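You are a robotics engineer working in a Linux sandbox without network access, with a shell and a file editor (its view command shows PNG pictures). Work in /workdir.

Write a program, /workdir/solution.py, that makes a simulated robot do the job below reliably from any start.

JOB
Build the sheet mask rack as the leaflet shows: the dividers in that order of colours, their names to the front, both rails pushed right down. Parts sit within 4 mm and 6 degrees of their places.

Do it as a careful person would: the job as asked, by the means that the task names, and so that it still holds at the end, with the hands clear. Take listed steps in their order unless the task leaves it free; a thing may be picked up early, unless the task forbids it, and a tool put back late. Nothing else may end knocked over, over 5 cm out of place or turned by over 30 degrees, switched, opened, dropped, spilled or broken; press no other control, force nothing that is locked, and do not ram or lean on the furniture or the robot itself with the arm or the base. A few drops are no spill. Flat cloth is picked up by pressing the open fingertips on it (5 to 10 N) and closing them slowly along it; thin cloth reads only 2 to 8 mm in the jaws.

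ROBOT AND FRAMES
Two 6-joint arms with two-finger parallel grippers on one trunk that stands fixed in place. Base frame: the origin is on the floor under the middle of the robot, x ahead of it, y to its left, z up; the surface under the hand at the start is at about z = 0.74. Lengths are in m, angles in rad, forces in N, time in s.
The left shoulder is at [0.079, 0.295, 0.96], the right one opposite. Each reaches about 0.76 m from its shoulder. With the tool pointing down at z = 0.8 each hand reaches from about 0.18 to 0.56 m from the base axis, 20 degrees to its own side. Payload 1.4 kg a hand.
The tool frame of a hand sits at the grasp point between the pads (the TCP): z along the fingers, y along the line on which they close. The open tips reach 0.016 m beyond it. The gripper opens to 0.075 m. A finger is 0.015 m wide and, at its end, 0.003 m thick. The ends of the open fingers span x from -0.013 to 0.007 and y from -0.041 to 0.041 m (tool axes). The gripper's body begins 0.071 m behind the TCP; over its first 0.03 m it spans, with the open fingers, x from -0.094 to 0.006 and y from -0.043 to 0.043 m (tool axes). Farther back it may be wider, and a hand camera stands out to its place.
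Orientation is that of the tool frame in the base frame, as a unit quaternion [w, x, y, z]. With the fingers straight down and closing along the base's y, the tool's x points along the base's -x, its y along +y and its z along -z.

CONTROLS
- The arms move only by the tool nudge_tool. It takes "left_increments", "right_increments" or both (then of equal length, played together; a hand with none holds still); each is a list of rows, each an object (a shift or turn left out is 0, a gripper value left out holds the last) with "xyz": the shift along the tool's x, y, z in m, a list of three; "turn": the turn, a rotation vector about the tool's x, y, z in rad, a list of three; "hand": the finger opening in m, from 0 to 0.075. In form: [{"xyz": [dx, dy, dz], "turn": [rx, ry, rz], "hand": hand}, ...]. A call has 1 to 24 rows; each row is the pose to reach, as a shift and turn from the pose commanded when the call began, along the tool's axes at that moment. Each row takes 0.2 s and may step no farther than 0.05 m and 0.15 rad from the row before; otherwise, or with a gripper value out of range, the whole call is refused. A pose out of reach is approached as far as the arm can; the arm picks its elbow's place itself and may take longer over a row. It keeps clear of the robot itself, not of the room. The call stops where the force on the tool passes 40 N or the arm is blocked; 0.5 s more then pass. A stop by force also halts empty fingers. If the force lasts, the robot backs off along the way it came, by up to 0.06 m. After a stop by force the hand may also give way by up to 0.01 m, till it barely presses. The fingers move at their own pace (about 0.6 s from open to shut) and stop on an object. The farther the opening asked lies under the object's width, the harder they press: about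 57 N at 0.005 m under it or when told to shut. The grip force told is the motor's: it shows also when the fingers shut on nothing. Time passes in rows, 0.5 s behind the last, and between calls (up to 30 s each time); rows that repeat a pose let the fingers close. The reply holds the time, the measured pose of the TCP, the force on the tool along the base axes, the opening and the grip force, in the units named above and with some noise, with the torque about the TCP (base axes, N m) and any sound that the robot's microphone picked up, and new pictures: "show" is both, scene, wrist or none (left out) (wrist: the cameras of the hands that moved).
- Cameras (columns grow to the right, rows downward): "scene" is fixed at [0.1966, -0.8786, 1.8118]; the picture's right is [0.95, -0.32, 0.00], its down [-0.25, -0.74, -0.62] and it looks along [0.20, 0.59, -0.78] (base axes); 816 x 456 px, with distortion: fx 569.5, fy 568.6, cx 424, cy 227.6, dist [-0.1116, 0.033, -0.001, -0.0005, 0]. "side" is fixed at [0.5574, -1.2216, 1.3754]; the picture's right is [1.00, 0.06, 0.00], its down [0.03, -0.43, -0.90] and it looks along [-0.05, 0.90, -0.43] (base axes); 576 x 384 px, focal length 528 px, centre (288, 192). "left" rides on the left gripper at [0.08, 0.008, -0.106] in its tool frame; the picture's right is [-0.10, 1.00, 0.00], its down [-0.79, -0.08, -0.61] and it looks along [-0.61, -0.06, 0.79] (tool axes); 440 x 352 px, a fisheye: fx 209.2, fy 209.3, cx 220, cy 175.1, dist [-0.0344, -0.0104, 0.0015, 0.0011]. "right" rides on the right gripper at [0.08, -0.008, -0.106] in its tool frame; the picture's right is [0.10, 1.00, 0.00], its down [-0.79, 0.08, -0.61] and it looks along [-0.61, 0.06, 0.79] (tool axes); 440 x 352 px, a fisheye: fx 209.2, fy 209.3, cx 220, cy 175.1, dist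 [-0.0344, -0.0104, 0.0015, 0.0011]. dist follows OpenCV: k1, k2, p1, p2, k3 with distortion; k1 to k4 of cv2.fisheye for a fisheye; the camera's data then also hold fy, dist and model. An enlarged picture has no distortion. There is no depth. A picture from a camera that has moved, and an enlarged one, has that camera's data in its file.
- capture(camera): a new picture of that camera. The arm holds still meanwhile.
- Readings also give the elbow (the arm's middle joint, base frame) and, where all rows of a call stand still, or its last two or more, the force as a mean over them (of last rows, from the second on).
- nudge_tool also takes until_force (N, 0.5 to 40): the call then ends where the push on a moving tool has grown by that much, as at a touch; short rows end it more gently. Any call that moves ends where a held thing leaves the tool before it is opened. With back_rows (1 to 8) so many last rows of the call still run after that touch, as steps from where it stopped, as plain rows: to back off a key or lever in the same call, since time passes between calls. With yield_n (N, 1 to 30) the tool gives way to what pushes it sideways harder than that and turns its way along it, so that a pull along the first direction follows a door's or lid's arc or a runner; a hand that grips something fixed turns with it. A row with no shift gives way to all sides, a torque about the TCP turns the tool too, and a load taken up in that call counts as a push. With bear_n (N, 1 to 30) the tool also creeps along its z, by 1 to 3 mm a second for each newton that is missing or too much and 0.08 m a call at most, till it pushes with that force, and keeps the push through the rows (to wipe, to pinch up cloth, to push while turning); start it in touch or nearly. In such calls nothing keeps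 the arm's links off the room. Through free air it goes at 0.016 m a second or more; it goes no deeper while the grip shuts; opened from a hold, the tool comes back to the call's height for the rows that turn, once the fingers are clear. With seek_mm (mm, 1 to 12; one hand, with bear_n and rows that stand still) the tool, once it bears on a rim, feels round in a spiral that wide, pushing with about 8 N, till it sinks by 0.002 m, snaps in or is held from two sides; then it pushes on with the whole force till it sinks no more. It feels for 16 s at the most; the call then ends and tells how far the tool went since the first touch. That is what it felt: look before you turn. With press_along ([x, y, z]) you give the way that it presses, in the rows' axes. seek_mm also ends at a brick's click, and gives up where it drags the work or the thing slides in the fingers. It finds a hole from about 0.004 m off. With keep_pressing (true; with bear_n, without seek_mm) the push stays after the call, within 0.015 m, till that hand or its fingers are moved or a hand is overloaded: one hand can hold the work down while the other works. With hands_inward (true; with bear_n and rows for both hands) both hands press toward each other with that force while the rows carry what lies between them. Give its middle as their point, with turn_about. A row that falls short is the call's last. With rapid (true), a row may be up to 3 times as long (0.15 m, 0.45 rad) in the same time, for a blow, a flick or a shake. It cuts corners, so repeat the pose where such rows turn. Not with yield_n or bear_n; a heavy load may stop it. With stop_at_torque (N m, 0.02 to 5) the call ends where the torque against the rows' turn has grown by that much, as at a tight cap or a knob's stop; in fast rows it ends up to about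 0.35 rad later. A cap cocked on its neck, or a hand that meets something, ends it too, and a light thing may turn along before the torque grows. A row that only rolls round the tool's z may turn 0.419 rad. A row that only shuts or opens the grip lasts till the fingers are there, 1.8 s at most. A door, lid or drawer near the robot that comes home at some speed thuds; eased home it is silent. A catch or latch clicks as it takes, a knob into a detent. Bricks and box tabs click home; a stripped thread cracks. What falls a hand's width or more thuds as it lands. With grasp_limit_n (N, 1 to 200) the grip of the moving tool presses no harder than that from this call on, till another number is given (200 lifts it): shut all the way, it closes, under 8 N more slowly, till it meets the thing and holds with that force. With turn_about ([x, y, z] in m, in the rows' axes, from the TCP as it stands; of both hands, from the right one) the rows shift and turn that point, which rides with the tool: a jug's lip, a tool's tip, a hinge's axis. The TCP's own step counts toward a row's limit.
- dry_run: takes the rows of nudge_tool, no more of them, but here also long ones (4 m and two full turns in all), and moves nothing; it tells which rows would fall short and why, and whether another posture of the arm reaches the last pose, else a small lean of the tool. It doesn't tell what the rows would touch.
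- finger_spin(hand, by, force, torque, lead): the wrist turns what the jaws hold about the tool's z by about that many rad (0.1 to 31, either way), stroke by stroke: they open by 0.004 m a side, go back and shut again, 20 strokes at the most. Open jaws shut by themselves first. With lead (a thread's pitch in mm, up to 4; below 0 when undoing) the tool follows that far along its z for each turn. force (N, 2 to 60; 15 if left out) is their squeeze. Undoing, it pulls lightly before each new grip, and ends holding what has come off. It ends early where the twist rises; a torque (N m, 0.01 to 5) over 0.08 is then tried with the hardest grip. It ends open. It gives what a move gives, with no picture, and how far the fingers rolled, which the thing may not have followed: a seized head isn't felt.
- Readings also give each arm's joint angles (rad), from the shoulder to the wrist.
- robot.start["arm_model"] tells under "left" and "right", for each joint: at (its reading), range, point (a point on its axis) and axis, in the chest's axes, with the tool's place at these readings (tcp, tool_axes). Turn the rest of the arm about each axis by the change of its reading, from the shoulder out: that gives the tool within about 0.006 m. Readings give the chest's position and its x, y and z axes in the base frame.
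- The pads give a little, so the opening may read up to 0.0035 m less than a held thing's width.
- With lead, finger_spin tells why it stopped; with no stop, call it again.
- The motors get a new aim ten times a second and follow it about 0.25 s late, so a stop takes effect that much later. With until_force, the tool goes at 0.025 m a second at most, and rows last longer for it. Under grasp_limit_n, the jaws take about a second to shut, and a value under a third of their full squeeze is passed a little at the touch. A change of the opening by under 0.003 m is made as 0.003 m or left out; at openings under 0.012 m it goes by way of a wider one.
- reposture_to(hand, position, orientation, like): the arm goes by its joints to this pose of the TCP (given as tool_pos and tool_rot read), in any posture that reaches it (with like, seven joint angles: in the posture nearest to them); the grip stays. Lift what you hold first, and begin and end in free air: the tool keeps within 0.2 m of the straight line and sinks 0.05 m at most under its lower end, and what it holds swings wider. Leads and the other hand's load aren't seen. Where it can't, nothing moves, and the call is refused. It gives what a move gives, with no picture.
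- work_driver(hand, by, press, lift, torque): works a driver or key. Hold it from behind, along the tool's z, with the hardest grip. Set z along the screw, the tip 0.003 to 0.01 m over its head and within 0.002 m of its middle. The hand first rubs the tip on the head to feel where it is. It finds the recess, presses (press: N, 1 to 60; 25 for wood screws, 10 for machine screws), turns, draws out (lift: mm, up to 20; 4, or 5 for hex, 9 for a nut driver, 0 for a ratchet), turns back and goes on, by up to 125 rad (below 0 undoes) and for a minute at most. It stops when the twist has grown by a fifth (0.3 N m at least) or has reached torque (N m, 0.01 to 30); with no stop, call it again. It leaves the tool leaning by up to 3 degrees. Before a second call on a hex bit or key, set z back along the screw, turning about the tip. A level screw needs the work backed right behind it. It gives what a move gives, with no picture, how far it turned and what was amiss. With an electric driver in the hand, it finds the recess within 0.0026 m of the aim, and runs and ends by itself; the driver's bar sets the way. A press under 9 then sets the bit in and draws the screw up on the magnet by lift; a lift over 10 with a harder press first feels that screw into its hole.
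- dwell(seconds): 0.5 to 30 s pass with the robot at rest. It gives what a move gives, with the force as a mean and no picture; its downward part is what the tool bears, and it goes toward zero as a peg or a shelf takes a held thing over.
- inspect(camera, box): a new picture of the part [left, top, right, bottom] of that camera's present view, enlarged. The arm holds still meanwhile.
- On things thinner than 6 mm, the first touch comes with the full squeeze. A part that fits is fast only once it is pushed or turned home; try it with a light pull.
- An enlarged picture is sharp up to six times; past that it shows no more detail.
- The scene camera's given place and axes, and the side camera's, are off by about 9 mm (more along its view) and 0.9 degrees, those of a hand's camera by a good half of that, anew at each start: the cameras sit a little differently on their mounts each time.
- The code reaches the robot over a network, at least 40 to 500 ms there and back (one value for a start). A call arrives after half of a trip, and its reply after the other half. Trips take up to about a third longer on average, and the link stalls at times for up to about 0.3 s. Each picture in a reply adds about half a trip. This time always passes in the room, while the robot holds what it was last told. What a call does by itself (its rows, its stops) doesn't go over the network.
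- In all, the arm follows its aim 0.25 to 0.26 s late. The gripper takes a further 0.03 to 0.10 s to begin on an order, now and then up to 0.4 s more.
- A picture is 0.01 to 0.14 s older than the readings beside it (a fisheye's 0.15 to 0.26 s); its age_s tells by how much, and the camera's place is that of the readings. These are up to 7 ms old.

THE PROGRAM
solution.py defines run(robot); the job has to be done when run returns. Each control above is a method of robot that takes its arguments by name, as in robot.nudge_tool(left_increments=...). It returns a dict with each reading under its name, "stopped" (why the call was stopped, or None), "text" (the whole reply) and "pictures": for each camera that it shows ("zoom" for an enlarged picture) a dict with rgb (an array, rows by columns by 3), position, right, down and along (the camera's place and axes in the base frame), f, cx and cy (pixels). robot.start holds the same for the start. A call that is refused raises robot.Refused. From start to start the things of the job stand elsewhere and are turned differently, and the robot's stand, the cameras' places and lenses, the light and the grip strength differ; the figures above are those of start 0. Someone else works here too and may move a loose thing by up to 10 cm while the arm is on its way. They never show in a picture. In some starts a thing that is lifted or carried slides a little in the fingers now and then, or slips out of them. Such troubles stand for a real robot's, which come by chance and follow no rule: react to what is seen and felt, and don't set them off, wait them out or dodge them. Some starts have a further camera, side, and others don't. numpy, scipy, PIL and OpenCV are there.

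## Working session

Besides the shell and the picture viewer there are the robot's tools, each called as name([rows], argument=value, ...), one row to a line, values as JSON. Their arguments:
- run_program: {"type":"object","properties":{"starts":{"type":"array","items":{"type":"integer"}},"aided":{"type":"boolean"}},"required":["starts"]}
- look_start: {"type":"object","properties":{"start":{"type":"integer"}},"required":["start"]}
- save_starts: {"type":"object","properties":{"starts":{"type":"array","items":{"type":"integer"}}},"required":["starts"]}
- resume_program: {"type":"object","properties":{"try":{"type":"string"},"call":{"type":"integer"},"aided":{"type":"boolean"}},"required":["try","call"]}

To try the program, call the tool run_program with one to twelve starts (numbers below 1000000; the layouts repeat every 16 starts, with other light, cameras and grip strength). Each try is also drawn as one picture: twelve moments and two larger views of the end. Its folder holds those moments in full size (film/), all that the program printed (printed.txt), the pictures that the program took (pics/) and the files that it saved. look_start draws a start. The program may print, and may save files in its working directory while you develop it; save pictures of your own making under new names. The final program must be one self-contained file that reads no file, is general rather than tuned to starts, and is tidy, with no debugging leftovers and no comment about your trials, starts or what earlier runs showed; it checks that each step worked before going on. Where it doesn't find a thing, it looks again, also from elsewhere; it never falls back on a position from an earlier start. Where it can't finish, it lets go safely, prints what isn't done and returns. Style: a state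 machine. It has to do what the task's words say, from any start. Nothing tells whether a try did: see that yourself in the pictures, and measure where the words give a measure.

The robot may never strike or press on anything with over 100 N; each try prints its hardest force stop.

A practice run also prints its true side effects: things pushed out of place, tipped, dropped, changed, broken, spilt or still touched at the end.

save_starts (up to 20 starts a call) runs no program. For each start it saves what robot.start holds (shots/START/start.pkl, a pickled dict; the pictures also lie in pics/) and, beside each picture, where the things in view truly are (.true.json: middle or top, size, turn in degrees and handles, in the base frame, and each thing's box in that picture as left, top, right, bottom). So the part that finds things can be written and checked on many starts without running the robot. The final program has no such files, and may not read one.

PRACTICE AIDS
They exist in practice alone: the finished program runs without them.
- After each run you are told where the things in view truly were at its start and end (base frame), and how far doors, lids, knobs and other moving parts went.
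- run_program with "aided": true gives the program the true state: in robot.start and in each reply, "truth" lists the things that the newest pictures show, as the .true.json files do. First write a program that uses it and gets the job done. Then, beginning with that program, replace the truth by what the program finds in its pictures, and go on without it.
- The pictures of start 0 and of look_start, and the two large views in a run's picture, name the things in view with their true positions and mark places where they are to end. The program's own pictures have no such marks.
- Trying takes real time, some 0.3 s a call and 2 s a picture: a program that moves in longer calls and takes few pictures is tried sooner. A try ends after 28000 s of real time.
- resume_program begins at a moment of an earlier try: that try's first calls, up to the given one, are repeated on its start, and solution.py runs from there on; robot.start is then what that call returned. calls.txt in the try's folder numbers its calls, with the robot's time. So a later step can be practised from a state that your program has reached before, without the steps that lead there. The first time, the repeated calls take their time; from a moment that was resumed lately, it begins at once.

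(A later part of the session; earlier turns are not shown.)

```bash
cd /workdir && cat src/f_planner.py
```

```text
# ---------------------------------------------------------------------------------- planning

FAR = 50 * MM
HAND_CORNERS = np.array([(0, 0, 50), (100, 0, -120), (-96, 0, -64)]) * MM


def clearance(cell, arm, poses, opening=None, loaded=True, ignore=(), table=True):
    """For each pose of the hand, the gap between the arm with its load and all else, up to FAR."""
    poses = np.array(poses)
    gaps = [arm.own_gap(poses)] if table else []
    width = arm.width if opening is None else opening
    movers = [(arm.hand.shape, np.eye(4))] + [(f.shape, frame(EY * f.shape.side * width / 2)) for f in arm.fingers]
    if arm.load and loaded:
        movers.append((arm.load.shape, arm.load.local))
    others = [body for body in cell.bodies()
              if not (body.rides_on(arm.hand) or body in ignore or isinstance(body.shape, BlockShape))]
    cloud = np.vstack([transform(body.rest_pose, body.shape.surface) for body in others])
    solids = [body for body in others if not isinstance(body.shape, Board)]
    other = cell.other(arm)
    rods = [] if other.hand in ignore else [(a[0], b[0], radius) for a, b, radius in other.rods(other.pose[None])]

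    def room(points):
        """The distance from points to the table, the leaflet, the robot's body and the other arm."""
        height = points[..., 2] - TABLE
        leaflet = (cell.leaflet_foot - points[..., 0]) * np.cos(LEAFLET_LEAN) + height * np.sin(LEAFLET_LEAN)
        fixed = [height, leaflet, *(block.distance(points) for block in (PLATFORM, SHOULDERS, MAST))] if table else []
        return np.minimum.reduce(fixed + [rod_distance(points, *rod) for rod in rods])

    for shape, local in movers:
        placed = poses @ local
        inner = transform(invert(placed), cloud)
        near = ((inner > shape.low - FAR) & (inner < shape.high + FAR)).all(-1)
        distances = np.full(near.shape, FAR)
        distances[near] = shape.distance(inner[near])
        points = transform(placed, shape.surface[::3] if isinstance(shape, Board) else shape.surface)
        gaps += [distances.min(1), room(points).min(1)]
        for body in solids:
            inner = transform(invert(body.pose), points)
            near = ((inner > body.shape.low - FAR) & (inner < body.shape.high + FAR)).all(-1)
            distances = np.full(near.shape, FAR)
            distances[near] = body.shape.distance(inner[near])
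            gaps.append(distances.min(1))
    for a, b, radius in arm.rods(poses):
        gaps.append(rod_distance(cloud[::2], a[:, None], b[:, None], radius).min(1))
        gaps.append(room(np.linspace(a, b, 4)).min(0) - radius)
    return np.minimum.reduce(gaps)


def swing(arm, a, b, spacing=18 * MM):
    """The poses from a to b when all joints turn evenly."""
    (start, end), _ = arm.solve([a, b])
    probe = transform(arm.kinematics.forward(np.linspace(start, end, 9))[0], HAND_CORNERS)
    length = np.linalg.norm(np.diff(probe, axis=0), axis=2).max(1).sum()
    return np.concatenate([arm.poses_at(np.linspace(start, end, int(length / spacing) + 2))[1:-1], [b]])


def detours(cell, arm, pose, count):
    """A few free poses round about this one, well spread."""
    inward = unit(np.r_[arm.kinematics.column - pose[:2, 3], 0])
    ways = [EZ, inward, unit(np.cross(pose[:3, 1], EZ))]
    shifts = lattice([0, 0.04, 0.08, 0.13, 0.19], [0, 0.05, 0.11], [-0.17, -0.08, 0, 0.08, 0.17]) @ ways
    shifts = np.vstack([shifts[1:], -0.05 * pose[:3, 2], -0.1 * pose[:3, 2]])
    poses = np.array([shifted(pose, shift) for shift in shifts])
    poses = poses[arm.solve(poses)[1] > 8 * MM]
    if not len(poses):
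        return []
    places = poses[:, :3, 3] - pose[:3, 3]
    merits = clearance(cell, arm, poses) - 0.15 * np.linalg.norm(places * [1, 1, 0.4], axis=1)
    chosen = []
    for _ in range(min(count, len(poses))):
        chosen.append(merits.argmax())
        merits -= 0.06 * np.exp(-(np.linalg.norm(places - places[chosen[-1]], axis=1) / 0.06) ** 2)
    return list(poses[chosen])


def stand_off(cell, arm, pose):
    """A pose near this one that is safe even before the hand has had a look."""
    poses = [pose @ frame(EZ * -back * MM) for back in (15, 35, 55)] + detours(cell, arm, pose, 3)
    gaps, reach = clearance(cell, arm, poses), arm.solve(poses)[1]
    return poses[np.argmax(np.minimum(gaps, 12 * MM + 4 * arm.doubt_at(pose)[0]) - (reach < 8 * MM))]


def route(cell, arm, goal):
    """A way to the goal that keeps well clear of everything, by a lazy search over detours."""
    least_gap = min(2 * MM, clearance(cell, arm, [arm.pose, goal]).min() - 0.5 * MM)
    least_reach = min(2 * MM, arm.solve([arm.pose])[1][0] - 1 * MM)

    def price(poses):
        gaps = clearance(cell, arm, poses)
        if (gaps < least_gap).any() or (arm.solve(poses)[1] < least_reach).any():
            return np.inf
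        return len(poses) + 3 + (30 * (1 - gaps / FAR) ** 3 + 150 * (1 - gaps / FAR) ** 12).sum()

    direct = swing(arm, arm.pose, goal)
    if price(direct) < 2 * len(direct) + 3:
        return direct
    nodes = [arm.pose, goal]
    for pose, count in ((arm.pose, 6), (goal, 6), (direct[len(direct) // 2], 4)):
        nodes += detours(cell, arm, pose, count)
    corners = transform(np.array(nodes), HAND_CORNERS)
    steps = np.linalg.norm(corners[:, None] - corners, axis=3).max(2) / (18 * MM) + 3
    costs, ways = steps * (1 - np.eye(len(nodes))), {}
    while True:
        total, before = dijkstra(costs, indices=0, return_predecessors=True)
        if total[1] == np.inf:
            return None
        legs = [(before[1], 1)]
        while legs[0][0]:
            legs.insert(0, (before[legs[0][0]], legs[0][0]))
        if all(leg in ways for leg in legs):
            return np.concatenate([ways[leg] for leg in legs])
        for a, b in legs:
            if (a, b) not in ways:
                ways[a, b] = swing(arm, nodes[a], nodes[b])
                costs[a, b] = price(ways[a, b])


def overview(arm, place):
    """The pose within reach from which the camera best looks down on this place of the table."""
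    trials = lattice(range(-160, 81, 20), range(-120, 121, 30), range(-30, 31, 10), (0, -10, -20))
    poses = np.array([frame([*place, TABLE] + np.array([x, y, 0]) * MM, np.array([roll, pitch, 0]) * DEG)
                      @ tool_pose([-0.025, 0, 0.24], np.pi, 0) for x, y, roll, pitch in trials])
    poses[:, 2, 3] = np.maximum(poses[:, 2, 3], 0.965)
    able = (arm.solve(poses)[1] > 10 * MM) & (poses[:, 0, 3] > 0.26)
    return poses[np.argmin(np.linalg.norm(trials * [1, 1, 1.5, 2], axis=1) + 1000 * ~able)]


def vantage(cell, arm, points, normal, visits=(), stand=None):
    """Poses from which the arm's camera sees the points on a face at a slant, the best first.

    They keep clear of the other hand, also at the poses that it is to visit, and the robot
    should hide little of the stand from them.
    """
    middle, mount, other = points.mean(0), invert(arm.camera.local), cell.other(arm)
    bearing = np.arctan2(normal[1], normal[0])
    poses, merits = [], []
    for turn, rise, distance, roll in lattice(range(-75, 76, 15), (28, 40, 52, 64), (0.25, 0.3, 0.36, 0.45), range(0, 360, 30)):
        eye = frame(middle, EZ * (bearing + turn * DEG)) @ frame(turn=-EY * rise * DEG) @ frame(EX * distance)
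        poses.append(eye @ from_axes([0, 0, 0], EY, -EZ, -EX) @ frame(turn=EZ * roll * DEG) @ frame(turn=-EX * 22 * DEG) @ mount)
        merits.append(-((abs(turn) - 20) / 45) ** 2 - ((rise - 36) / 25) ** 2 - 4 * distance)
    poses, merits = np.array(poses), np.array(merits)
    joints, reach = arm.solve(poses)
    merits += cell.whims(len(poses)) - 0.15 * np.abs(joints - arm.solve([arm.pose])[0]).max(1)
    order = best_few(np.where(reach > 20 * MM, merits, -np.inf), 400)
    if not len(order):
        return []
    gaps = np.full(len(order), FAR)
    for visit in (other.pose, *visits):
        with other.hand.imagined_at(visit):
            gaps = np.minimum(gaps, clearance(cell, arm, poses[order]))
    merits[order] -= np.where(gaps > 20 * MM, 7 * (1 - gaps / FAR), np.inf)
    order = order[best_few(merits[order], 60)]
    others = [body for body in cell.bodies()
              if not body.rides_on(arm.hand) and body.shape.distance(transform(invert(body.pose), middle)) > 0]
    sights = [(points, others)]
    if stand:
        sights.append((transform(stand.pose, stand.shape.face), [body for body in others if isinstance(body.shape, ROBOT)]))
    for i, (sight, screens) in itertools.product(order, sights):
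        eye = (poses[i] @ arm.camera.local)[:3, 3]
        merits[i] -= 4 * np.mean(np.any([body.blocks(eye, sight, 0.0) for body in screens], axis=0))
    return list(poses[order[np.argsort(-merits[order])]])


def fingertip_poses(places):
    """Poses of the hand with its tips at each (x, y, z), for a heading and a lean in degrees."""
    return np.array([tool_pose(place[:3] * MM, *place[3:] * DEG) @ frame([-1 * MM, 0, -16 * MM]) for place in places])


@cache
def grips_for(part):
    """Places of the hand in the part's frame, and how good a hold each gives."""
    if part.is_rail:
        places = lattice([0], GROOVES[1:] + 14, [14.5], [-90, 90], [-40, -20, 0, 20])
        return fingertip_poses(places), -0.5 * (places[:, 1] / 70) ** 2 - 0.3 * ((places[:, 4] - 20) / 40) ** 2
    places = lattice(range(-45, 46, 15), np.arange(46, 125, 10), range(-75, 31, 15), [-90, 90])
    poses = np.array([tool_pose([0, y * MM, z * MM], heading * DEG, lean * DEG) for y, z, lean, heading in places])
    slide = np.arange(0, 60) * MM
    pad = transform(poses, [0, 0, 8 * MM])[:, None]
    hold = np.minimum(*((part.shape.face_distance(pad + slide[:, None] * way) < -3 * MM).cumprod(1).sum(1)
                        for way in (EZ, -poses[:, None, :3, 2])))
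    palm = transform(invert(poses), part.shape.surface)
    free = PalmShape().distance(palm).min(1) > 10 * MM
    merits = np.minimum(hold, 42) / 25 - (places[:, 0] / 70) ** 2 - 0.5 * ((places[:, 2] + 25) / 50) ** 2
    keep = free & (hold >= 18)
    return poses[keep], merits[keep]


ENOUGH_REACH = 12 * MM
HANDS_APART = 25 * MM
HANDOVER_COST, REGRIP_COST = 2, 5


def reach_at(arm, poses, backs):
    """The reach that is left at each grasp, just above it, and backed off from it."""
    return np.minimum.reduce([arm.solve(p)[1] for p in (poses, shifted(poses, EZ * 30 * MM), backs)])


def rate(cell, arm, body, place, grips, opening, leeway=0.0):
    """How well the hand can take or leave a body at a place by each grip; minus infinity where it can't."""
    poses, backs = place @ grips, place @ body.shape.backed_off(grips)
    reach = reach_at(arm, poses, backs)
    merits = np.full(len(poses), -np.inf)
    able = reach > ENOUGH_REACH - 2.5 * leeway
    if able.any():
        other = cell.other(arm)
        ignore = [body, other.hand, *other.fingers]
        gap = np.minimum(*(clearance(cell, arm, stage[able], opening, False, ignore) for stage in (poses, backs)))
        merits[able] = np.where(gap > 1 * MM - leeway, 0, -np.inf) - 1.5 * (1 - np.minimum(gap / (9 * MM), 1)) ** 2 \
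            - 1.5 * (1 - np.minimum(reach[able] / (50 * MM), 1)) ** 2
    return merits + cell.whims(len(poses))


def best_few(merits, count):
    order = np.argsort(-merits)[:count]
    return order[merits[order] > -np.inf]


def hand_gaps(grips, others):
    """The gap between two hands on one part, for each pair of their grips."""
    shapes = [(PalmShape(), np.eye(4))] + [(FingerShape(s), frame(EY * s * 8 * MM)) for s in (-1, 1)]
    cloud = np.vstack([transform(local, shape.surface) for shape, local in shapes])

    def one_way(a, b):
        points = transform(invert(a)[:, None] @ b[None], cloud)
        return np.minimum.reduce([shape.distance(points - local[:3, 3]).min(-1) for shape, local in shapes[:2]])

    return np.minimum(one_way(grips, others), one_way(others, grips).T)


MEETING_PLACES = lattice([0.33, 0.40, 0.47], [-0.08, 0, 0.08], [0.93, 0.99], [-20, 0, 20], [-40, -20, 0], range(-45, 46, 15))
MEETING_POSES = np.array([frame(place[:3], EZ * place[3] * DEG) @ frame(turn=EY * place[4] * DEG)
                          @ frame(turn=EX * place[5] * DEG) for place in MEETING_PLACES])


def meeting(cell, part, giver, grip, take):
    """A pose of the part in which both hands can hold it with these grips, if there is one."""
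    taker = cell.other(giver)
    grip_back, take_back = part.shape.backed_off(np.array([grip, take]))
    reach = np.minimum(reach_at(giver, MEETING_POSES @ grip, MEETING_POSES @ grip_back),
                       reach_at(taker, MEETING_POSES @ take, MEETING_POSES @ take_back))
    merits = np.minimum(reach, 60 * MM) / (15 * MM) - np.abs(MEETING_PLACES[:, 3:]).sum(1) / 60
    for pose in MEETING_POSES[best_few(np.where(reach > 18 * MM, merits, -np.inf), 12)]:
        gaps = []
        for arm, own, other in ((taker, [take, take_back], grip), (giver, [grip, grip_back], take)):
            with cell.other(arm).hand.imagined_at(pose @ other):
                gaps.append(clearance(cell, arm, pose @ own, part.wide, False, [part]))
        if np.min(gaps) > HANDS_APART:
            return pose
    return None


def choose_handover(cell, part, giver, grip, taking):
    """The other hand's grip and the part's pose for a handover, given that hand's merits for its grips."""
    takes = grips_for(part)[0][best_few(taking, 150)]
    for take in takes[hand_gaps(grip[None], takes)[0] > HANDS_APART][:25] if len(takes) else ():
        place = meeting(cell, part, giver, grip, take)
        if place is not None:
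            return take, place
    return None


def choose_grasp(cell, part, picking, setting, staging):
    """The best hand and grip for a pick, given how each hand rates each grip for each step.

    The same hand sets the part, or hands it over, or stands it in the front groove to grip it anew.
    """
    grips, options = grips_for(part)[0], []
    regrip = max(merits.max() for merits in setting.values()) - REGRIP_COST
    for arm in picking:
        direct, taking = picking[arm] + setting[arm], setting[cell.other(arm)]
        for merits in (direct, picking[arm] + staging[arm] + regrip):
            options += [(merits[i], arm, i, False) for i in best_few(merits, 1)]
        if picking[arm].max() + taking.max() - HANDOVER_COST > direct.max():
            picks, takes = best_few(picking[arm], 120), best_few(taking, 100)
            after = np.where(hand_gaps(grips[picks], grips[takes]) > HANDS_APART + 10 * MM, taking[takes], -np.inf).max(1)
            options += [(picking[arm][i] + merit - HANDOVER_COST, arm, i, True) for i, merit in zip(picks, after)]
    for i in best_few(np.array([option[0] for option in options]), 150):
        _, arm, pick, handed_over = options[i]
        if not handed_over or choose_handover(cell, part, arm, grips[pick], setting[cell.other(arm)]):
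            return arm, grips[pick]
    return None
```

```bash
cd /workdir && cat src/d_arm.py
```

```text
# -------------------------------------------------------------------------------------- arms

class Setback(Exception):
    """A step did not work out; the part at hand is begun anew."""


class OutOfReach(Setback):
    """Seen from close by, a chosen grip is out of reach; nothing has been touched yet."""


class Kinematics:
    """Closed-form kinematics of one arm, for stacks of poses and of joint angles."""

    def __init__(self, start, side):
        model, used = start["arm_model"][side], [0, 1, 3, 4, 5, 6]
        chest = from_axes(start["chest position"], *start["chest axes"])
        self.zero, self.limits = np.array(model["at"])[used], np.array(model["range"])[used]
        self.points = transform(chest, np.array(model["point"])[used])
        self.axes = unit(np.array(model["axis"])[used] @ chest[:3, :3].T)
        self.tool = chest @ from_axes(model["tcp"], *model["tool_axes"])
        (tool,), (points,), (axes,) = self.forward(np.array([[0, 0, np.pi / 2, 0, np.pi / 2, 0]]))
        upper, fore = points[2] - points[1], points[3] - points[2]
        wrist = np.r_[points[4, :2], points[5, 2]]
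        self.column = points[0, :2]
        self.shoulder = np.array([points[1, 0] - points[0, 0], points[1, 2]])
        self.lengths = np.hypot(*upper[::2]), np.hypot(*fore[::2]), wrist[0] - points[3, 0]
        self.slopes = np.arctan2(upper[2], upper[0]), np.arctan2(fore[2], fore[0])
        self.signs = np.sign([axes[0, 2], axes[4, 2], axes[5, 0]])
        self.wrist = transform(invert(tool), wrist)

    def forward(self, joints):
        """The tool's poses, and a point on each joint's axis with that axis."""
        pose, points, axes = np.tile(np.eye(4), (len(joints), 1, 1)), [], []
        for angles, point, axis in zip((joints - self.zero).T, self.points, self.axes):
            points.append(transform(pose, point))
            axes.append(pose[:, :3, :3] @ axis)
            joint = np.tile(np.eye(4), (len(joints), 1, 1))
            joint[:, :3, :3] = Rotation.from_rotvec(angles[:, None] * axis).as_matrix()
            joint[:, :3, 3] = point - joint[:, :3, :3] @ point
            pose = pose @ joint
        return pose @ self.tool, np.stack(points, 1), np.stack(axes, 1)

    def inverse(self, poses):
        """Joint angles, and the reach that is left (below zero where a pose is out of reach)."""
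        upper, fore, link = self.lengths
        wrist = transform(poses, self.wrist)
        dx, dy = (wrist[:, :2] - self.column).T
        swing = np.arctan2(dy, dx)
        cos, sin = np.cos(swing), np.sin(swing)
        x, z = poses[:, :3, 0], poses[:, :3, 2]
        pitch = np.arctan2(z[:, 2], z[:, 0] * cos + z[:, 1] * sin)
        pitch -= 2 * np.pi * (pitch > np.pi / 2)
        out = np.hypot(dx, dy) - link * np.cos(pitch) - self.shoulder[0]
        up = wrist[:, 2] - link * np.sin(pitch) - self.shoulder[1]
        span = np.hypot(out, up)
        bend = np.arccos(np.clip((span ** 2 - upper ** 2 - fore ** 2) / (2 * upper * fore), -1, 1))
        lift = self.slopes[0] - np.arctan2(up, out) - np.arctan2(fore * np.sin(bend), upper + fore * np.cos(bend))
        elbow = bend - self.slopes[0] + self.slopes[1]
        sway = np.arcsin(np.clip(z[:, 1] * cos - z[:, 0] * sin, -1, 1))
        level = np.c_[np.sin(pitch) * cos, np.sin(pitch) * sin, -np.cos(pitch)]
        roll = np.arctan2((np.cross(level, x) * z).sum(1), (level * x).sum(1))
        joints = np.c_[self.signs[0] * swing, lift, np.pi / 2 + elbow, -pitch - lift - elbow,
                       np.pi / 2 + self.signs[1] * sway, self.signs[2] * roll]
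        room = np.minimum(joints - self.limits[:, 0], self.limits[:, 1] - joints).min(1)
        return joints, np.minimum(upper + fore - span, 0.25 * (room - 0.03))


class Arm:
    """One arm with its hand in the model. Poses are true ones: the readings' error is learnt."""

    # Offsets of the joints, their sag, and the model's place against the robot's frame.
    ERROR_SIZES = np.r_[np.array([1.5, 2, 2, 2, 2, 2, 0, 2, 2, 8, 4, 0]) * DEG, spread([10, 10, 4], [0.4, 0.4, 2.5])]
    LOOK_NOISE = spread(2, 0.5)

    def __init__(self, robot, side):
        self.robot, self.side = robot, side
        self.sign = 1 if side == "left" else -1
        self.kinematics = Kinematics(robot.start, side)
        self.hand = Body(side + " hand", PalmShape())
        self.fingers = [Body(side + " finger", FingerShape(s), parent=self.hand) for s in (-1, 1)]
        self.motor = Body(side + " wrist motor", BlockShape([0, -30, -30], [92, 30, 30]), parent=self.hand)
        self.load, self.calibrated, self.fell_short = None, False, False
        self.lessons, self.last_look = [], None
        self.weights, self.cover = np.zeros(len(self.ERROR_SIZES)), np.eye(len(self.ERROR_SIZES))
        self.take_readings(robot.start)
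        self.lens = robot.start["pictures"][side]
        mount = from_axes(*(self.lens[key] for key in ("position", "right", "down", "along")))
        self.camera = Camera(side + " camera", parent=self.hand, local=invert(self.read) @ mount)

    @property
    def pose(self):
        return self.hand.local

    def take_readings(self, reply):
        w, *xyz = reply[self.side + "_tool_rot"]
        self.read = frame(reply[self.side + "_tool_pos"], Rotation.from_quat([*xyz, w]).as_rotvec())
        self.width, self.force = reply[self.side + "_grip_width"], np.array(reply[self.side + "_force"])
        self.hand.local = self.offset(self.read[None], self.error(self.read[None]))[0]
        for finger in self.fingers:
            finger.local = frame(EY * finger.shape.side * self.width / 2)
        _, (end,), _ = self.rods(self.pose[None])[-1]
        along = unit(transform(invert(self.pose), end) - self.kinematics.wrist)
        self.motor.local = from_axes(self.kinematics.wrist, along, np.cross(EZ, along), EZ)

    @staticmethod
    def offset(poses, errors):
        result = poses.copy()
        result[:, :3, 3] += errors[:, :3]
        result[:, :3, :3] = Rotation.from_rotvec(errors[:, 3:]).as_matrix() @ poses[:, :3, :3]
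        return result

    def error_terms(self, poses):
        _, points, axes = self.kinematics.forward(self.kinematics.inverse(poses)[0])
        tip, mass = poses[:, None, :3, 3], transform(poses, [-0.044, 0, -0.12])[:, None]
        joints = np.concatenate([np.cross(axes, tip - points), axes], 2)
        sag = joints * (np.cross(mass - points, -EZ) * axes).sum(2)[..., None]
        place = np.tile(np.eye(6), (len(poses), 1, 1))
        place[:, 3:, :3] = np.cross(np.eye(3), tip - [0.45, -0.1, TABLE])
        return np.swapaxes(np.concatenate([joints, sag, place], 1), 1, 2) * self.ERROR_SIZES

    def nearness(self, poses):
        """From 1 at the pose of the last look to 0 far from it."""
        if self.last_look is None:
            return np.zeros(len(poses))
        gap = poses[:, :3] - self.last_look[0][:3]
        return np.exp(-(gap[:, :, 3] ** 2).sum(1) / 0.15 ** 2 - (gap[:, :, :3] ** 2).sum((1, 2)) / 0.7 ** 2)

    def error(self, poses):
        rest = 0 if self.last_look is None else self.nearness(poses)[:, None] * self.last_look[1]
        return self.error_terms(poses) @ self.weights + rest

    def doubt(self):
        return self.doubt_at(self.read)

    def doubt_at(self, pose):
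        """How far the hand may be from where the model has it."""
        terms = self.error_terms(pose[None])[0]
        variance = np.diag(terms @ self.cover @ terms.T) + 2 * self.LOOK_NOISE ** 2
        size = np.sqrt(variance.reshape(2, 3).mean(1)).repeat(3)
        return np.maximum(size * np.sqrt(1 - self.nearness(pose[None])[0]), spread(1.5, 0.4))

    def learn(self):
        """Takes the hand's pose in the model, as a look has just found it, for the true one."""
        error = np.r_[self.pose[:3, 3] - self.read[:3, 3],
                      Rotation.from_matrix(self.pose[:3, :3] @ self.read[:3, :3].T).as_rotvec()]
        terms = self.error_terms(self.read[None])[0]
        if self.nearness(self.read[None])[0] > 0.9:
            self.lessons.pop()
        self.lessons.append(np.c_[terms, error] / self.LOOK_NOISE[:, None])
        table = np.vstack(self.lessons[-25:])
        self.cover = np.linalg.inv(table[:, :-1].T @ table[:, :-1] + np.eye(len(self.weights)))
        self.weights = self.cover @ table[:, :-1].T @ table[:, -1]
        self.last_look = self.read, error - terms @ self.weights

    def as_read(self, poses):
        """What the readings will say when the hand truly is at these poses."""
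        read = poses = np.array(poses)
        for _ in range(3):
            read = self.offset(poses, -self.error(read))
        return read

    def solve(self, poses):
        return self.kinematics.inverse(self.as_read(poses))

    def poses_at(self, joints):
        read = self.kinematics.forward(joints)[0]
        return self.offset(read, self.error(read))

    def rods(self, poses):
        """Ends and radii of the elbow, the forearm and the wrist's motors."""
        _, points, axes = self.kinematics.forward(self.kinematics.inverse(poses)[0])
        wrist = transform(poses, self.kinematics.wrist)
        elbow, end = points[:, 2], points[:, 3]
        upward = unit(np.cross(end - elbow, axes[:, 2]))
        return [(elbow, 0.6 * elbow + 0.4 * points[:, 1], 0.07),
                (elbow + 0.03 * upward, end, 0.045),
                (end - 0.015 * axes[:, 3], end + 0.015 * axes[:, 3], 0.038),
                (wrist, wrist - 0.069 * axes[:, 4], 0.038)]

    def own_gap(self, poses):
        """The gap between the camera on its stalk and the upper arm."""
        _, points, _ = self.kinematics.forward(self.kinematics.inverse(poses)[0])
        return rod_distance(transform(poses, self.camera.local[:3, 3]), points[:, 1], points[:, 2], 0.05)

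    def run(self, rows, **options):
        reply = self.robot.nudge_tool(**{self.side + "_increments": rows}, **options)
        self.take_readings(reply)
        self.fell_short = any("out of reach" in key for key in reply)
        return reply

    def move(self, *poses, pace=25 * MM, rest=1, **options):
        """Goes through the poses in straight lines. Returns why it was stopped, if it was."""
        path = [self.read]
        for goal in self.as_read(poses):
            origin = path[-1]
            step = difference(origin, goal)
            count = max(1, int(np.ceil(max(np.linalg.norm(step[:3]) / pace, np.linalg.norm(step[3:]) / 0.11) - 0.05)))
            path += [moved(origin, step * (k + 1) / count) for k in range(count)]
        path = path[1:] + path[-1:] * rest
        for first in range(0, len(path), 20):
            steps = [difference(self.read, pose) for pose in path[first:first + 20]]
            if np.linalg.norm(steps[0][:3]) > 0.048 or np.linalg.norm(steps[0][3:]) > 0.145:
                return "fell behind"
            reply = self.run([{"xyz": step[:3].tolist(), "turn": step[3:].tolist()} for step in steps], **options)
            if reply["stopped"] or "leant on" in reply["text"]:
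                return reply["stopped"] or "it leans on something"
        return None

    def home_in(self, goal, tolerance):
        """Moves to the goal, and again as long as the joints' friction leaves the hand short of it."""
        for _ in range(2):
            stopped = self.move(goal, pace=12 * MM, rest=4)
            if stopped or (np.abs(difference(goal, self.pose)) < tolerance).all():
                return stopped
        return None

    def grip(self, opening, force=200):
        if abs(opening - self.width) > 1.5 * MM:
            self.run([{"hand": float(opening)}] * 3, grasp_limit_n=force)

    def take(self, part):
        """Shuts the fingers on the part, which lines up with the pads."""
        self.grip(0)
        if not self.feels(part):
            return False
        local = invert(self.pose) @ part.pose
        normal, left = EY * np.sign(local[1, 0]), unit(local[:3, 1] * [1, 0, 1])
        part.parent, self.load = self.hand, part
        part.local = from_axes(local[:3, 3] * [1, 0, 1], normal, left, np.cross(normal, left))
        return True

    def feels(self, part):
        return -2.6 * MM < self.width - 2 * part.shape.high[0] < 1.5 * MM
```

```bash
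cd /workdir && ls runs/025_start76; tail -75 runs/025_start76/trace.txt | cut -c1-170
```

```text
calls.txt
film
film.png
log.pkl
pics
printed.txt
solution.py
trace.txt
 98 t209 cpu47 INSERT back plate right y+13 z96 h-1 l-45
   call 99 STOP stopped in row 16 (right hand): the force on the tool changed by as much as was   
      101 look ok base 2.3/1.3 Rhand 1.1/0.2 Lhand 3.2/0.3 load 1.0/0.6 [l 140 0.86] (70 0.94) [r 415 0.97] (68 0.85) off [-168.78   -1.92   12.51   -3.71    0.85    0.07
102 t218 cpu48 ALIGN back plate right y+11 z96 h-1 l-44
      104 look ok base 1.2/0.1 Rhand 0.9/0.3 Lhand 1.6/0.0 load 0.7/0.8 [l 165 0.89] (90 0.94) [r 412 0.97] (71 0.91) off [-168.27   -1.     18.6    -2.63    0.24   -0.63
      108 look ok base 1.2/0.0 Rhand 0.3/0.3 Lhand 1.2/0.1 load 0.2/0.1 [l 194 0.90] (86 0.95) [r 395 0.98] (71 0.88) off [-167.79   -3.76   23.75   -3.14   -0.36    0.22
      112 look ok base 0.5/0.1 Rhand 0.9/0.2 Lhand 0.8/0.1 load 0.1/0.1 [l 190 0.88] (87 0.94) [r 398 0.97] (71 0.90) off [-168.51   -2.8    23.95   -3.29    0.14    0.  
112 t229 cpu52 INSERT back plate right y+13 z96 h-1 l-45
      115 look ok base 2.0/0.1 Rhand 1.4/0.2 Lhand 2.1/0.3 load 0.4/0.3 [l 135 0.84] (55 0.92) [r 469 0.95] (60 0.89) off [-168.54    1.04    1.64   -0.65    0.08    0.14
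      118 look FAIL load 0.0/0.0 [l 134 0.81] (55 0.91) [r 472 0.82] (60 0.87) off [-168.79   -0.61    0.67   -0.54    0.27    0.42]
      120 look FAIL load 0.0/0.0 [l 134 0.81] (55 0.91) [r 472 0.82] (60 0.87) off [-168.79   -0.61    0.67   -0.54    0.27    0.42]
insert: the base is not where it was
120 t240 cpu55 RECOVER back plate right y+13 z96 h-1 l-45
126 t263 cpu56 SURVEY back plate right y+13 z96 h-1 l-45
      129 look ok base 2.6/0.9 Lhand 2.8/0.4 load 0.0/0.0 [l 550 0.97] (0 0.00) off [-218.66 -159.74  157.27   31.77  -41.99  -99.1 ]
      131 look ok Ltray 0.5/0.2 Lhand 1.0/0.6 load 0.0/0.0 [l 413 0.97] (0 0.00)
      132 take_stock - Lhand 0.4/0.1 load 0.0/0.0 [l 373 0.96] (0 0.00)
133 t281 cpu58 CARRY back plate right y+13 z96 h-1 l-45
133 t281 cpu58 APPROACH back plate right y+13 z96 h-1 l-45
137 t294 cpu59 ALIGN back plate right y+13 z96 h-1 l-45
      139 look ok base 1.8/0.4 Rhand 1.3/0.3 Lhand 1.8/0.9 load 1.2/0.5 [l 296 0.93] (71 0.94) [r 378 0.98] (71 0.85) off [-193.04   -2.08   76.77    0.54   -0.26    0.47
      143 look ok base 0.8/0.0 Rhand 0.5/0.2 Lhand 1.1/0.1 load 0.3/0.3 [l 186 0.89] (88 0.93) [r 382 0.99] (70 0.88) off [-166.77   -2.66   24.01   -3.24   -0.25   -0.02
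      146 look ok base 0.5/0.1 Rhand 0.7/0.1 Lhand 0.8/0.1 load 0.3/0.1 [l 179 0.88] (88 0.95) [r 396 0.97] (71 0.89) off [-168.03   -3.7    23.02   -3.31   -0.1    -0.07
      149 look ok base 0.1/0.0 Rhand 0.3/0.2 Lhand 0.3/0.0 load 0.5/0.2 [l 184 0.88] (87 0.92) [r 397 0.97] (71 0.88) off [-167.48   -2.91   22.85   -3.12   -0.14   -0.03
149 t308 cpu64 INSERT back plate right y+13 z96 h-1 l-45
      152 look FAIL load 0.0/0.0 [l 138 0.76] (56 0.91) [r 470 0.85] (60 0.86) off [-168.27   -1.12    0.38   -0.44    0.23    0.34]
      154 look FAIL load 0.0/0.0 [l 138 0.77] (56 0.91) [r 470 0.86] (60 0.87) off [-168.27   -1.12    0.38   -0.44    0.23    0.34]
insert: the base is not where it was
154 t314 cpu66 RECOVER back plate right y+13 z96 h-1 l-45
159 t333 cpu67 SURVEY back plate right y+13 z96 h-1 l-45
      162 look ok base 2.6/0.5 Lhand 2.8/0.1 load 0.0/0.0 [l 546 0.97] (0 0.00) off [-220.22 -161.35  156.5    31.04  -41.78  -98.98]
      164 look ok Ltray 0.3/0.1 Lhand 1.0/0.5 load 0.0/0.0 [l 414 0.97] (0 0.00)
      165 take_stock - Lhand 0.4/0.1 load 0.0/0.0 [l 371 0.96] (0 0.00)
166 t351 cpu69 CARRY back plate right y+13 z96 h-1 l-45
166 t351 cpu69 APPROACH back plate right y+13 z96 h-1 l-45
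170 t365 cpu70 ALIGN back plate right y+13 z96 h-1 l-45
      172 look ok base 2.4/0.4 Rhand 0.7/0.3 Lhand 1.9/0.9 load 1.6/0.8 [l 297 0.92] (70 0.95) [r 382 0.99] (71 0.85) off [-194.92   -2.27   78.07    0.38    0.27    0.72
      176 look ok base 0.2/0.1 Rhand 1.0/0.1 Lhand 1.3/0.1 load 0.6/0.4 [l 183 0.88] (90 0.94) [r 381 0.99] (70 0.87) off [-166.67   -2.4    23.72   -3.3    -0.18    0.08
      179 look ok base 0.1/0.1 Rhand 0.7/0.1 Lhand 1.1/0.2 load 0.2/0.2 [l 174 0.89] (89 0.94) [r 398 0.97] (71 0.90) off [-168.17   -2.5    22.64   -3.08    0.12   -0.07
179 t375 cpu74 INSERT back plate right y+13 z96 h-1 l-46
      182 look ok base 3.1/1.1 Rhand 1.8/0.2 Lhand 3.9/0.5 load 1.0/0.8 [l 137 0.81] (63 0.90) [r 419 0.97] (67 0.82) off [-168.49    0.54   10.86   -3.02    0.77    0.1 
183 t384 cpu75 ALIGN back plate right y+11 z96 h-1 l-45
      185 look ok base 0.3/0.0 Rhand 1.2/0.3 Lhand 0.8/0.1 load 0.2/0.4 [l 142 0.86] (65 0.91) [r 427 0.97] (68 0.83) off [-168.53    0.41   11.63   -2.53    0.73    0.13
      189 look ok base 1.9/0.3 Rhand 0.7/0.3 Lhand 3.6/0.3 load 0.8/1.1 [l 196 0.87] (87 0.96) [r 399 0.97] (71 0.88) off [-168.29   -4.18   21.52   -2.01   -0.49   -1.22
      193 look ok base 0.8/0.1 Rhand 0.6/0.1 Lhand 0.7/0.0 load 0.2/0.2 [l 182 0.87] (87 0.94) [r 397 0.97] (71 0.88) off [-168.14   -2.67   23.05   -2.99   -0.15   -0.07
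193 t396 cpu79 INSERT back plate right y+13 z96 h-1 l-46
      196 look ok base 4.5/0.9 Rhand 2.3/0.1 Lhand 4.8/0.7 load 1.1/0.7 [l 136 0.86] (62 0.91) [r 416 0.97] (67 0.84) off [-168.45    0.16   10.5    -3.71    1.1     0.32
197 t405 cpu80 ALIGN back plate right y+11 z96 h-1 l-45
      199 look ok base 0.8/0.1 Rhand 1.7/0.1 Lhand 0.9/0.1 load 0.5/0.5 [l 153 0.84] (66 0.92) [r 425 0.97] (68 0.83) off [-168.53    0.44   12.37   -2.24    0.22   -0.03
      203 look ok base 1.2/0.1 Rhand 0.6/0.2 Lhand 3.0/0.3 load 1.0/0.9 [l 209 0.88] (84 0.95) [r 396 0.97] (71 0.90) off [-167.41   -2.73   21.87   -1.75   -0.49   -0.93
      206 look ok base 1.1/0.0 Rhand 0.5/0.1 Lhand 2.0/0.2 load 0.5/0.1 [l 199 0.88] (84 0.94) [r 391 0.97] (71 0.90) off [-167.51   -3.23   24.53   -3.17   -0.36   -0.24
      210 look ok base 0.3/0.1 Rhand 0.7/0.1 Lhand 1.0/0.1 load 0.1/0.1 [l 190 0.88] (84 0.94) [r 396 0.97] (71 0.90) off [-167.78   -2.58   23.29   -2.91    0.02   -0.03
210 t420 cpu85 INSERT back plate right y+12 z96 h-1 l-46
      213 look ok base 1.7/0.0 Rhand 1.6/0.3 Lhand 1.8/0.2 load 0.7/0.5 [l 127 0.84] (54 0.93) [r 463 0.95] (61 0.87) off [-168.43    1.35    1.98   -0.81    0.54    0.08
      216 look ok base 0.2/0.4 Rhand 0.4/0.4 Lhand 2.1/0.3 load 1.4/0.4 [l 128 0.83] (55 0.93) [r 465 0.93] (60 0.83) off [-168.39    0.95    0.93   -0.66    0.09    0.46
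216 t430 cpu87 RELEASE back plate right y+11 z96 h-1 l-46
218 t436 cpu87 VERIFY back plate right 
      221 look ok base 0.3/0.1 Rhand 3.1/0.8 Lhand 1.4/0.2 [l 386 0.91] [r 593 0.89] off [-168.23    0.7     0.      0.      0.04    0.05]
221 t437 cpu88 NEXT_PART back plate right 
221 t437 cpu88 PLAN back plate right 
221 t437 cpu89 DRAW_NEARER back plate right {'base': 17}
draw_nearer: neither hand can get at the base
221 t437 cpu89 RECOVER back plate right 
226 t455 cpu89 SURVEY back plate right 
      229 look ok base 6.7/0.9 Rhand 6.7/0.8 [r 671 0.93] off [-167.82   -0.27    0.     -0.      0.06    0.01]
      231 look ok Rtray 0.6/0.3 Rhand 2.6/0.5 [r 492 0.97]
      232 take_stock - Rhand 0.7/0.2 [r 424 0.97]
      236 look ok base 0.7/0.5 Lhand 0.6/0.2 [l 562 0.95] off [-168.08   -0.58    0.      0.      0.06    0.11]
      238 look ok Ltray 0.5/0.0 Lhand 1.0/0.5 [l 415 0.97]
      239 take_stock - Lhand 0.4/0.1 [l 371 0.95]
240 t490 cpu95 NEXT_PART back plate right 
240 t490 cpu95 PLAN back plate right 
240 t490 cpu96 DRAW_NEARER back plate right {'base': 17}
draw_nearer: neither hand can get at the base
dev: gave up
```

```bash
cd /workdir && head -66 runs/025_start76/trace.txt | cut -c1-175; ls -la runs/025_start76/log.pkl; cat runs/025_start76/printed.txt | cut -c1-200 | tail -20
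```

```text
  0 t0 cpu1 SURVEY   
      2 calibrate ok
      4 locate ok base 70.7/13.1 Rhand 4.5/3.6 [r 422 0.99]
      7 locate ok Rtray 77.3/7.0 Rhand 3.3/1.4 [r 139 0.98]
      8 take_stock - Rhand 1.3/0.2 [r 446 0.97]
      10 find_rail ok at [-2.32  0.25 -0.    0.    0.   -0.02] [r 109 0.94]
      13 calibrate ok
      15 locate ok Lhand 9.9/4.0 [l 499 0.94]
      18 locate ok Ltray 44.4/7.7 Lhand 4.1/0.2 [l 160 0.98]
      19 take_stock - Lhand 3.2/0.6 [l 374 0.97]
      21 find_rail ok at [ 0.13  1.19 -0.    0.    0.    0.08] [l 117 0.97]
 22 t46 cpu18 NEXT_PART   
 22 t46 cpu18 PLAN back plate  
 22 t46 cpu20 DRAW_NEARER back plate right {'base': 29}
      25 look ok base 2.5/0.0 Rhand 4.0/0.3 [r 565 0.95] off [ -32.36 -276.61   -3.      0.1     1.92   -5.86]
      27 look ok base 0.2/0.0 Rhand 0.7/0.2 [r 532 0.96] off [ -32.01 -276.59   -3.      0.1     1.92   -5.83]
      29 look ok base 0.6/0.1 Rhand 0.2/0.2 [r 437 0.98] off [ -31.52 -275.89   -3.      0.1     1.92   -5.72]
      37 look ok base 2.1/0.5 Rhand 0.3/0.2 [r 518 0.97] off [  -8.98 -278.28   -3.      0.11    1.91   -6.26]
 37 t74 cpu22 PLAN back plate right 
 37 t74 cpu22 PICK back plate right y+15 z96 h-1 l-45
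      40 look ok Rtray 3.8/0.9 Rhand 6.2/2.6 [r 594 0.94]
      42 look ok Rtray 0.2/0.1 Rhand 0.8/0.2 [r 537 0.92]
      44 look ok Rtray 1.6/0.2 Rhand 0.8/0.4 [r 474 0.95]
 48 t101 cpu26 CARRY back plate right y+15 z97 h-1 l-45
 48 t101 cpu26 APPROACH back plate right y+15 z97 h-1 l-45
 52 t120 cpu30 ALIGN back plate right y+15 z97 h-1 l-45
      54 look ok base 0.2/0.3 Rhand 1.6/1.5 Lhand 7.7/1.5 load 2.8/0.3 [l 309 0.94] (71 0.95) [r 371 0.99] (71 0.82) off [-188.45    0.86   77.17   -0.12   -1.41    0.42]
      58 look ok base 0.4/0.3 Rhand 0.9/0.2 Lhand 1.5/0.2 load 1.2/0.3 [l 200 0.90] (89 0.95) [r 396 0.97] (70 0.93) off [-167.42   -1.66   21.77   -3.05   -0.4     0.01]
 58 t127 cpu33 INSERT back plate right y+13 z96 h-1 l-45
   call 59 STOP stopped in row 14 (right hand): the force on the tool changed by as much as was   
      61 look ok base 0.9/0.4 Rhand 0.5/0.2 Lhand 2.8/0.3 load 1.0/0.7 [l 160 0.89] (66 0.89) [r 427 0.97] (69 0.89) off [-168.35   -0.09   11.59   -2.67    0.91    0.32]
 62 t136 cpu34 ALIGN back plate right y+11 z96 h-1 l-44
      64 look ok base 2.1/0.2 Rhand 0.6/0.3 Lhand 3.0/0.3 load 0.8/0.8 [l 188 0.89] (91 0.92) [r 413 0.98] (71 0.91) off [-168.52   -0.6    17.27   -1.61    0.31   -0.78]
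      68 look ok base 0.5/0.1 Rhand 0.5/0.2 Lhand 0.5/0.1 load 0.2/0.1 [l 205 0.91] (87 0.93) [r 397 0.98] (70 0.91) off [-167.71   -2.77   22.37   -2.99   -0.39    0.24]
 68 t141 cpu36 INSERT back plate right y+13 z96 h-1 l-45
      71 look ok base 1.5/0.1 Rhand 1.6/0.3 Lhand 2.8/0.4 load 0.4/0.2 [l 135 0.83] (55 0.92) [r 468 0.95] (60 0.92) off [-168.51    1.17    1.52   -0.6     0.4     0.04]
   call 72 STOP stopped in row 9 (right hand): the force on the tool changed by as much as was a  
      74 look FAIL load 0.0/0.0 [l 141 0.77] (56 0.92) [r 466 0.92] (60 0.89) off [-168.13   -0.67    1.29   -0.58   -0.02    0.51]
      76 look FAIL load 0.0/0.0 [l 141 0.78] (56 0.90) [r 466 0.92] (60 0.89) off [-168.13   -0.67    1.29   -0.58   -0.02    0.51]
insert: the base is not where it was
 76 t152 cpu40 RECOVER back plate right y+13 z97 h-1 l-45
 81 t171 cpu41 SURVEY back plate right y+13 z97 h-1 l-45
      84 look ok base 1.8/0.5 Lhand 2.3/0.3 load 0.0/0.0 [l 557 0.96] (0 0.00) off [-216.87 -165.76  155.12   31.27  -40.83  -97.27]
      86 look ok Ltray 0.7/0.0 Lhand 1.3/0.7 load 0.0/0.0 [l 416 0.97] (0 0.00)
      87 take_stock - Lhand 0.3/0.1 load 0.0/0.0 [l 374 0.95] (0 0.00)
 88 t189 cpu43 CARRY back plate right y+13 z97 h-1 l-45
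 88 t189 cpu43 APPROACH back plate right y+13 z97 h-1 l-45
 92 t202 cpu44 ALIGN back plate right y+13 z97 h-1 l-45
      94 look ok base 2.6/0.2 Rhand 1.5/0.2 Lhand 3.5/1.0 load 1.3/0.4 [l 306 0.94] (72 0.91) [r 388 0.98] (71 0.87) off [-191.7    -0.79   77.05    0.8    -0.38   -0.02]
      98 look ok base 1.1/0.2 Rhand 0.9/0.2 Lhand 1.0/0.1 load 0.6/0.3 [l 180 0.89] (89 0.94) [r 393 0.97] (70 0.90) off [-167.28   -1.97   23.31   -3.49   -0.08    0.12]
 98 t209 cpu47 INSERT back plate right y+13 z96 h-1 l-45
   call 99 STOP stopped in row 16 (right hand): the force on the tool changed by as much as was   
      101 look ok base 2.3/1.3 Rhand 1.1/0.2 Lhand 3.2/0.3 load 1.0/0.6 [l 140 0.86] (70 0.94) [r 415 0.97] (68 0.85) off [-168.78   -1.92   12.51   -3.71    0.85    0.07]
102 t218 cpu48 ALIGN back plate right y+11 z96 h-1 l-44
      104 look ok base 1.2/0.1 Rhand 0.9/0.3 Lhand 1.6/0.0 load 0.7/0.8 [l 165 0.89] (90 0.94) [r 412 0.97] (71 0.91) off [-168.27   -1.     18.6    -2.63    0.24   -0.63]
      108 look ok base 1.2/0.0 Rhand 0.3/0.3 Lhand 1.2/0.1 load 0.2/0.1 [l 194 0.90] (86 0.95) [r 395 0.98] (71 0.88) off [-167.79   -3.76   23.75   -3.14   -0.36    0.22]
      112 look ok base 0.5/0.1 Rhand 0.9/0.2 Lhand 0.8/0.1 load 0.1/0.1 [l 190 0.88] (87 0.94) [r 398 0.97] (71 0.90) off [-168.51   -2.8    23.95   -3.29    0.14    0.  ]
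112 t229 cpu52 INSERT back plate right y+13 z96 h-1 l-45
      115 look ok base 2.0/0.1 Rhand 1.4/0.2 Lhand 2.1/0.3 load 0.4/0.3 [l 135 0.84] (55 0.92) [r 469 0.95] (60 0.89) off [-168.54    1.04    1.64   -0.65    0.08    0.14]
      118 look FAIL load 0.0/0.0 [l 134 0.81] (55 0.91) [r 472 0.82] (60 0.87) off [-168.79   -0.61    0.67   -0.54    0.27    0.42]
      120 look FAIL load 0.0/0.0 [l 134 0.81] (55 0.91) [r 472 0.82] (60 0.87) off [-168.79   -0.61    0.67   -0.54    0.27    0.42]
insert: the base is not where it was
120 t240 cpu55 RECOVER back plate right y+13 z96 h-1 l-45
126 t263 cpu56 SURVEY back plate right y+13 z96 h-1 l-45
      129 look ok base 2.6/0.9 Lhand 2.8/0.4 load 0.0/0.0 [l 550 0.97] (0 0.00) off [-218.66 -159.74  157.27   31.77  -41.99  -99.1 ]
      131 look ok Ltray 0.5/0.2 Lhand 1.0/0.6 load 0.0/0.0 [l 413 0.97] (0 0.00)
-rw-r--r-- 1 agent agent 852140 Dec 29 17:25 runs/025_start76/log.pkl
Traceback (most recent call last):
  File "solution.py", line 2273, in run
    _pk.dump(rec.log, open("log.pkl", "wb"))
    ~~~~~~~~^^^^^^^^^^^^^^^^^^^^^^^^^^^^^^^^
_pickle.PicklingError: Can't pickle <class '<run_path>.Body'>: import of module '<run_path>' failed
```

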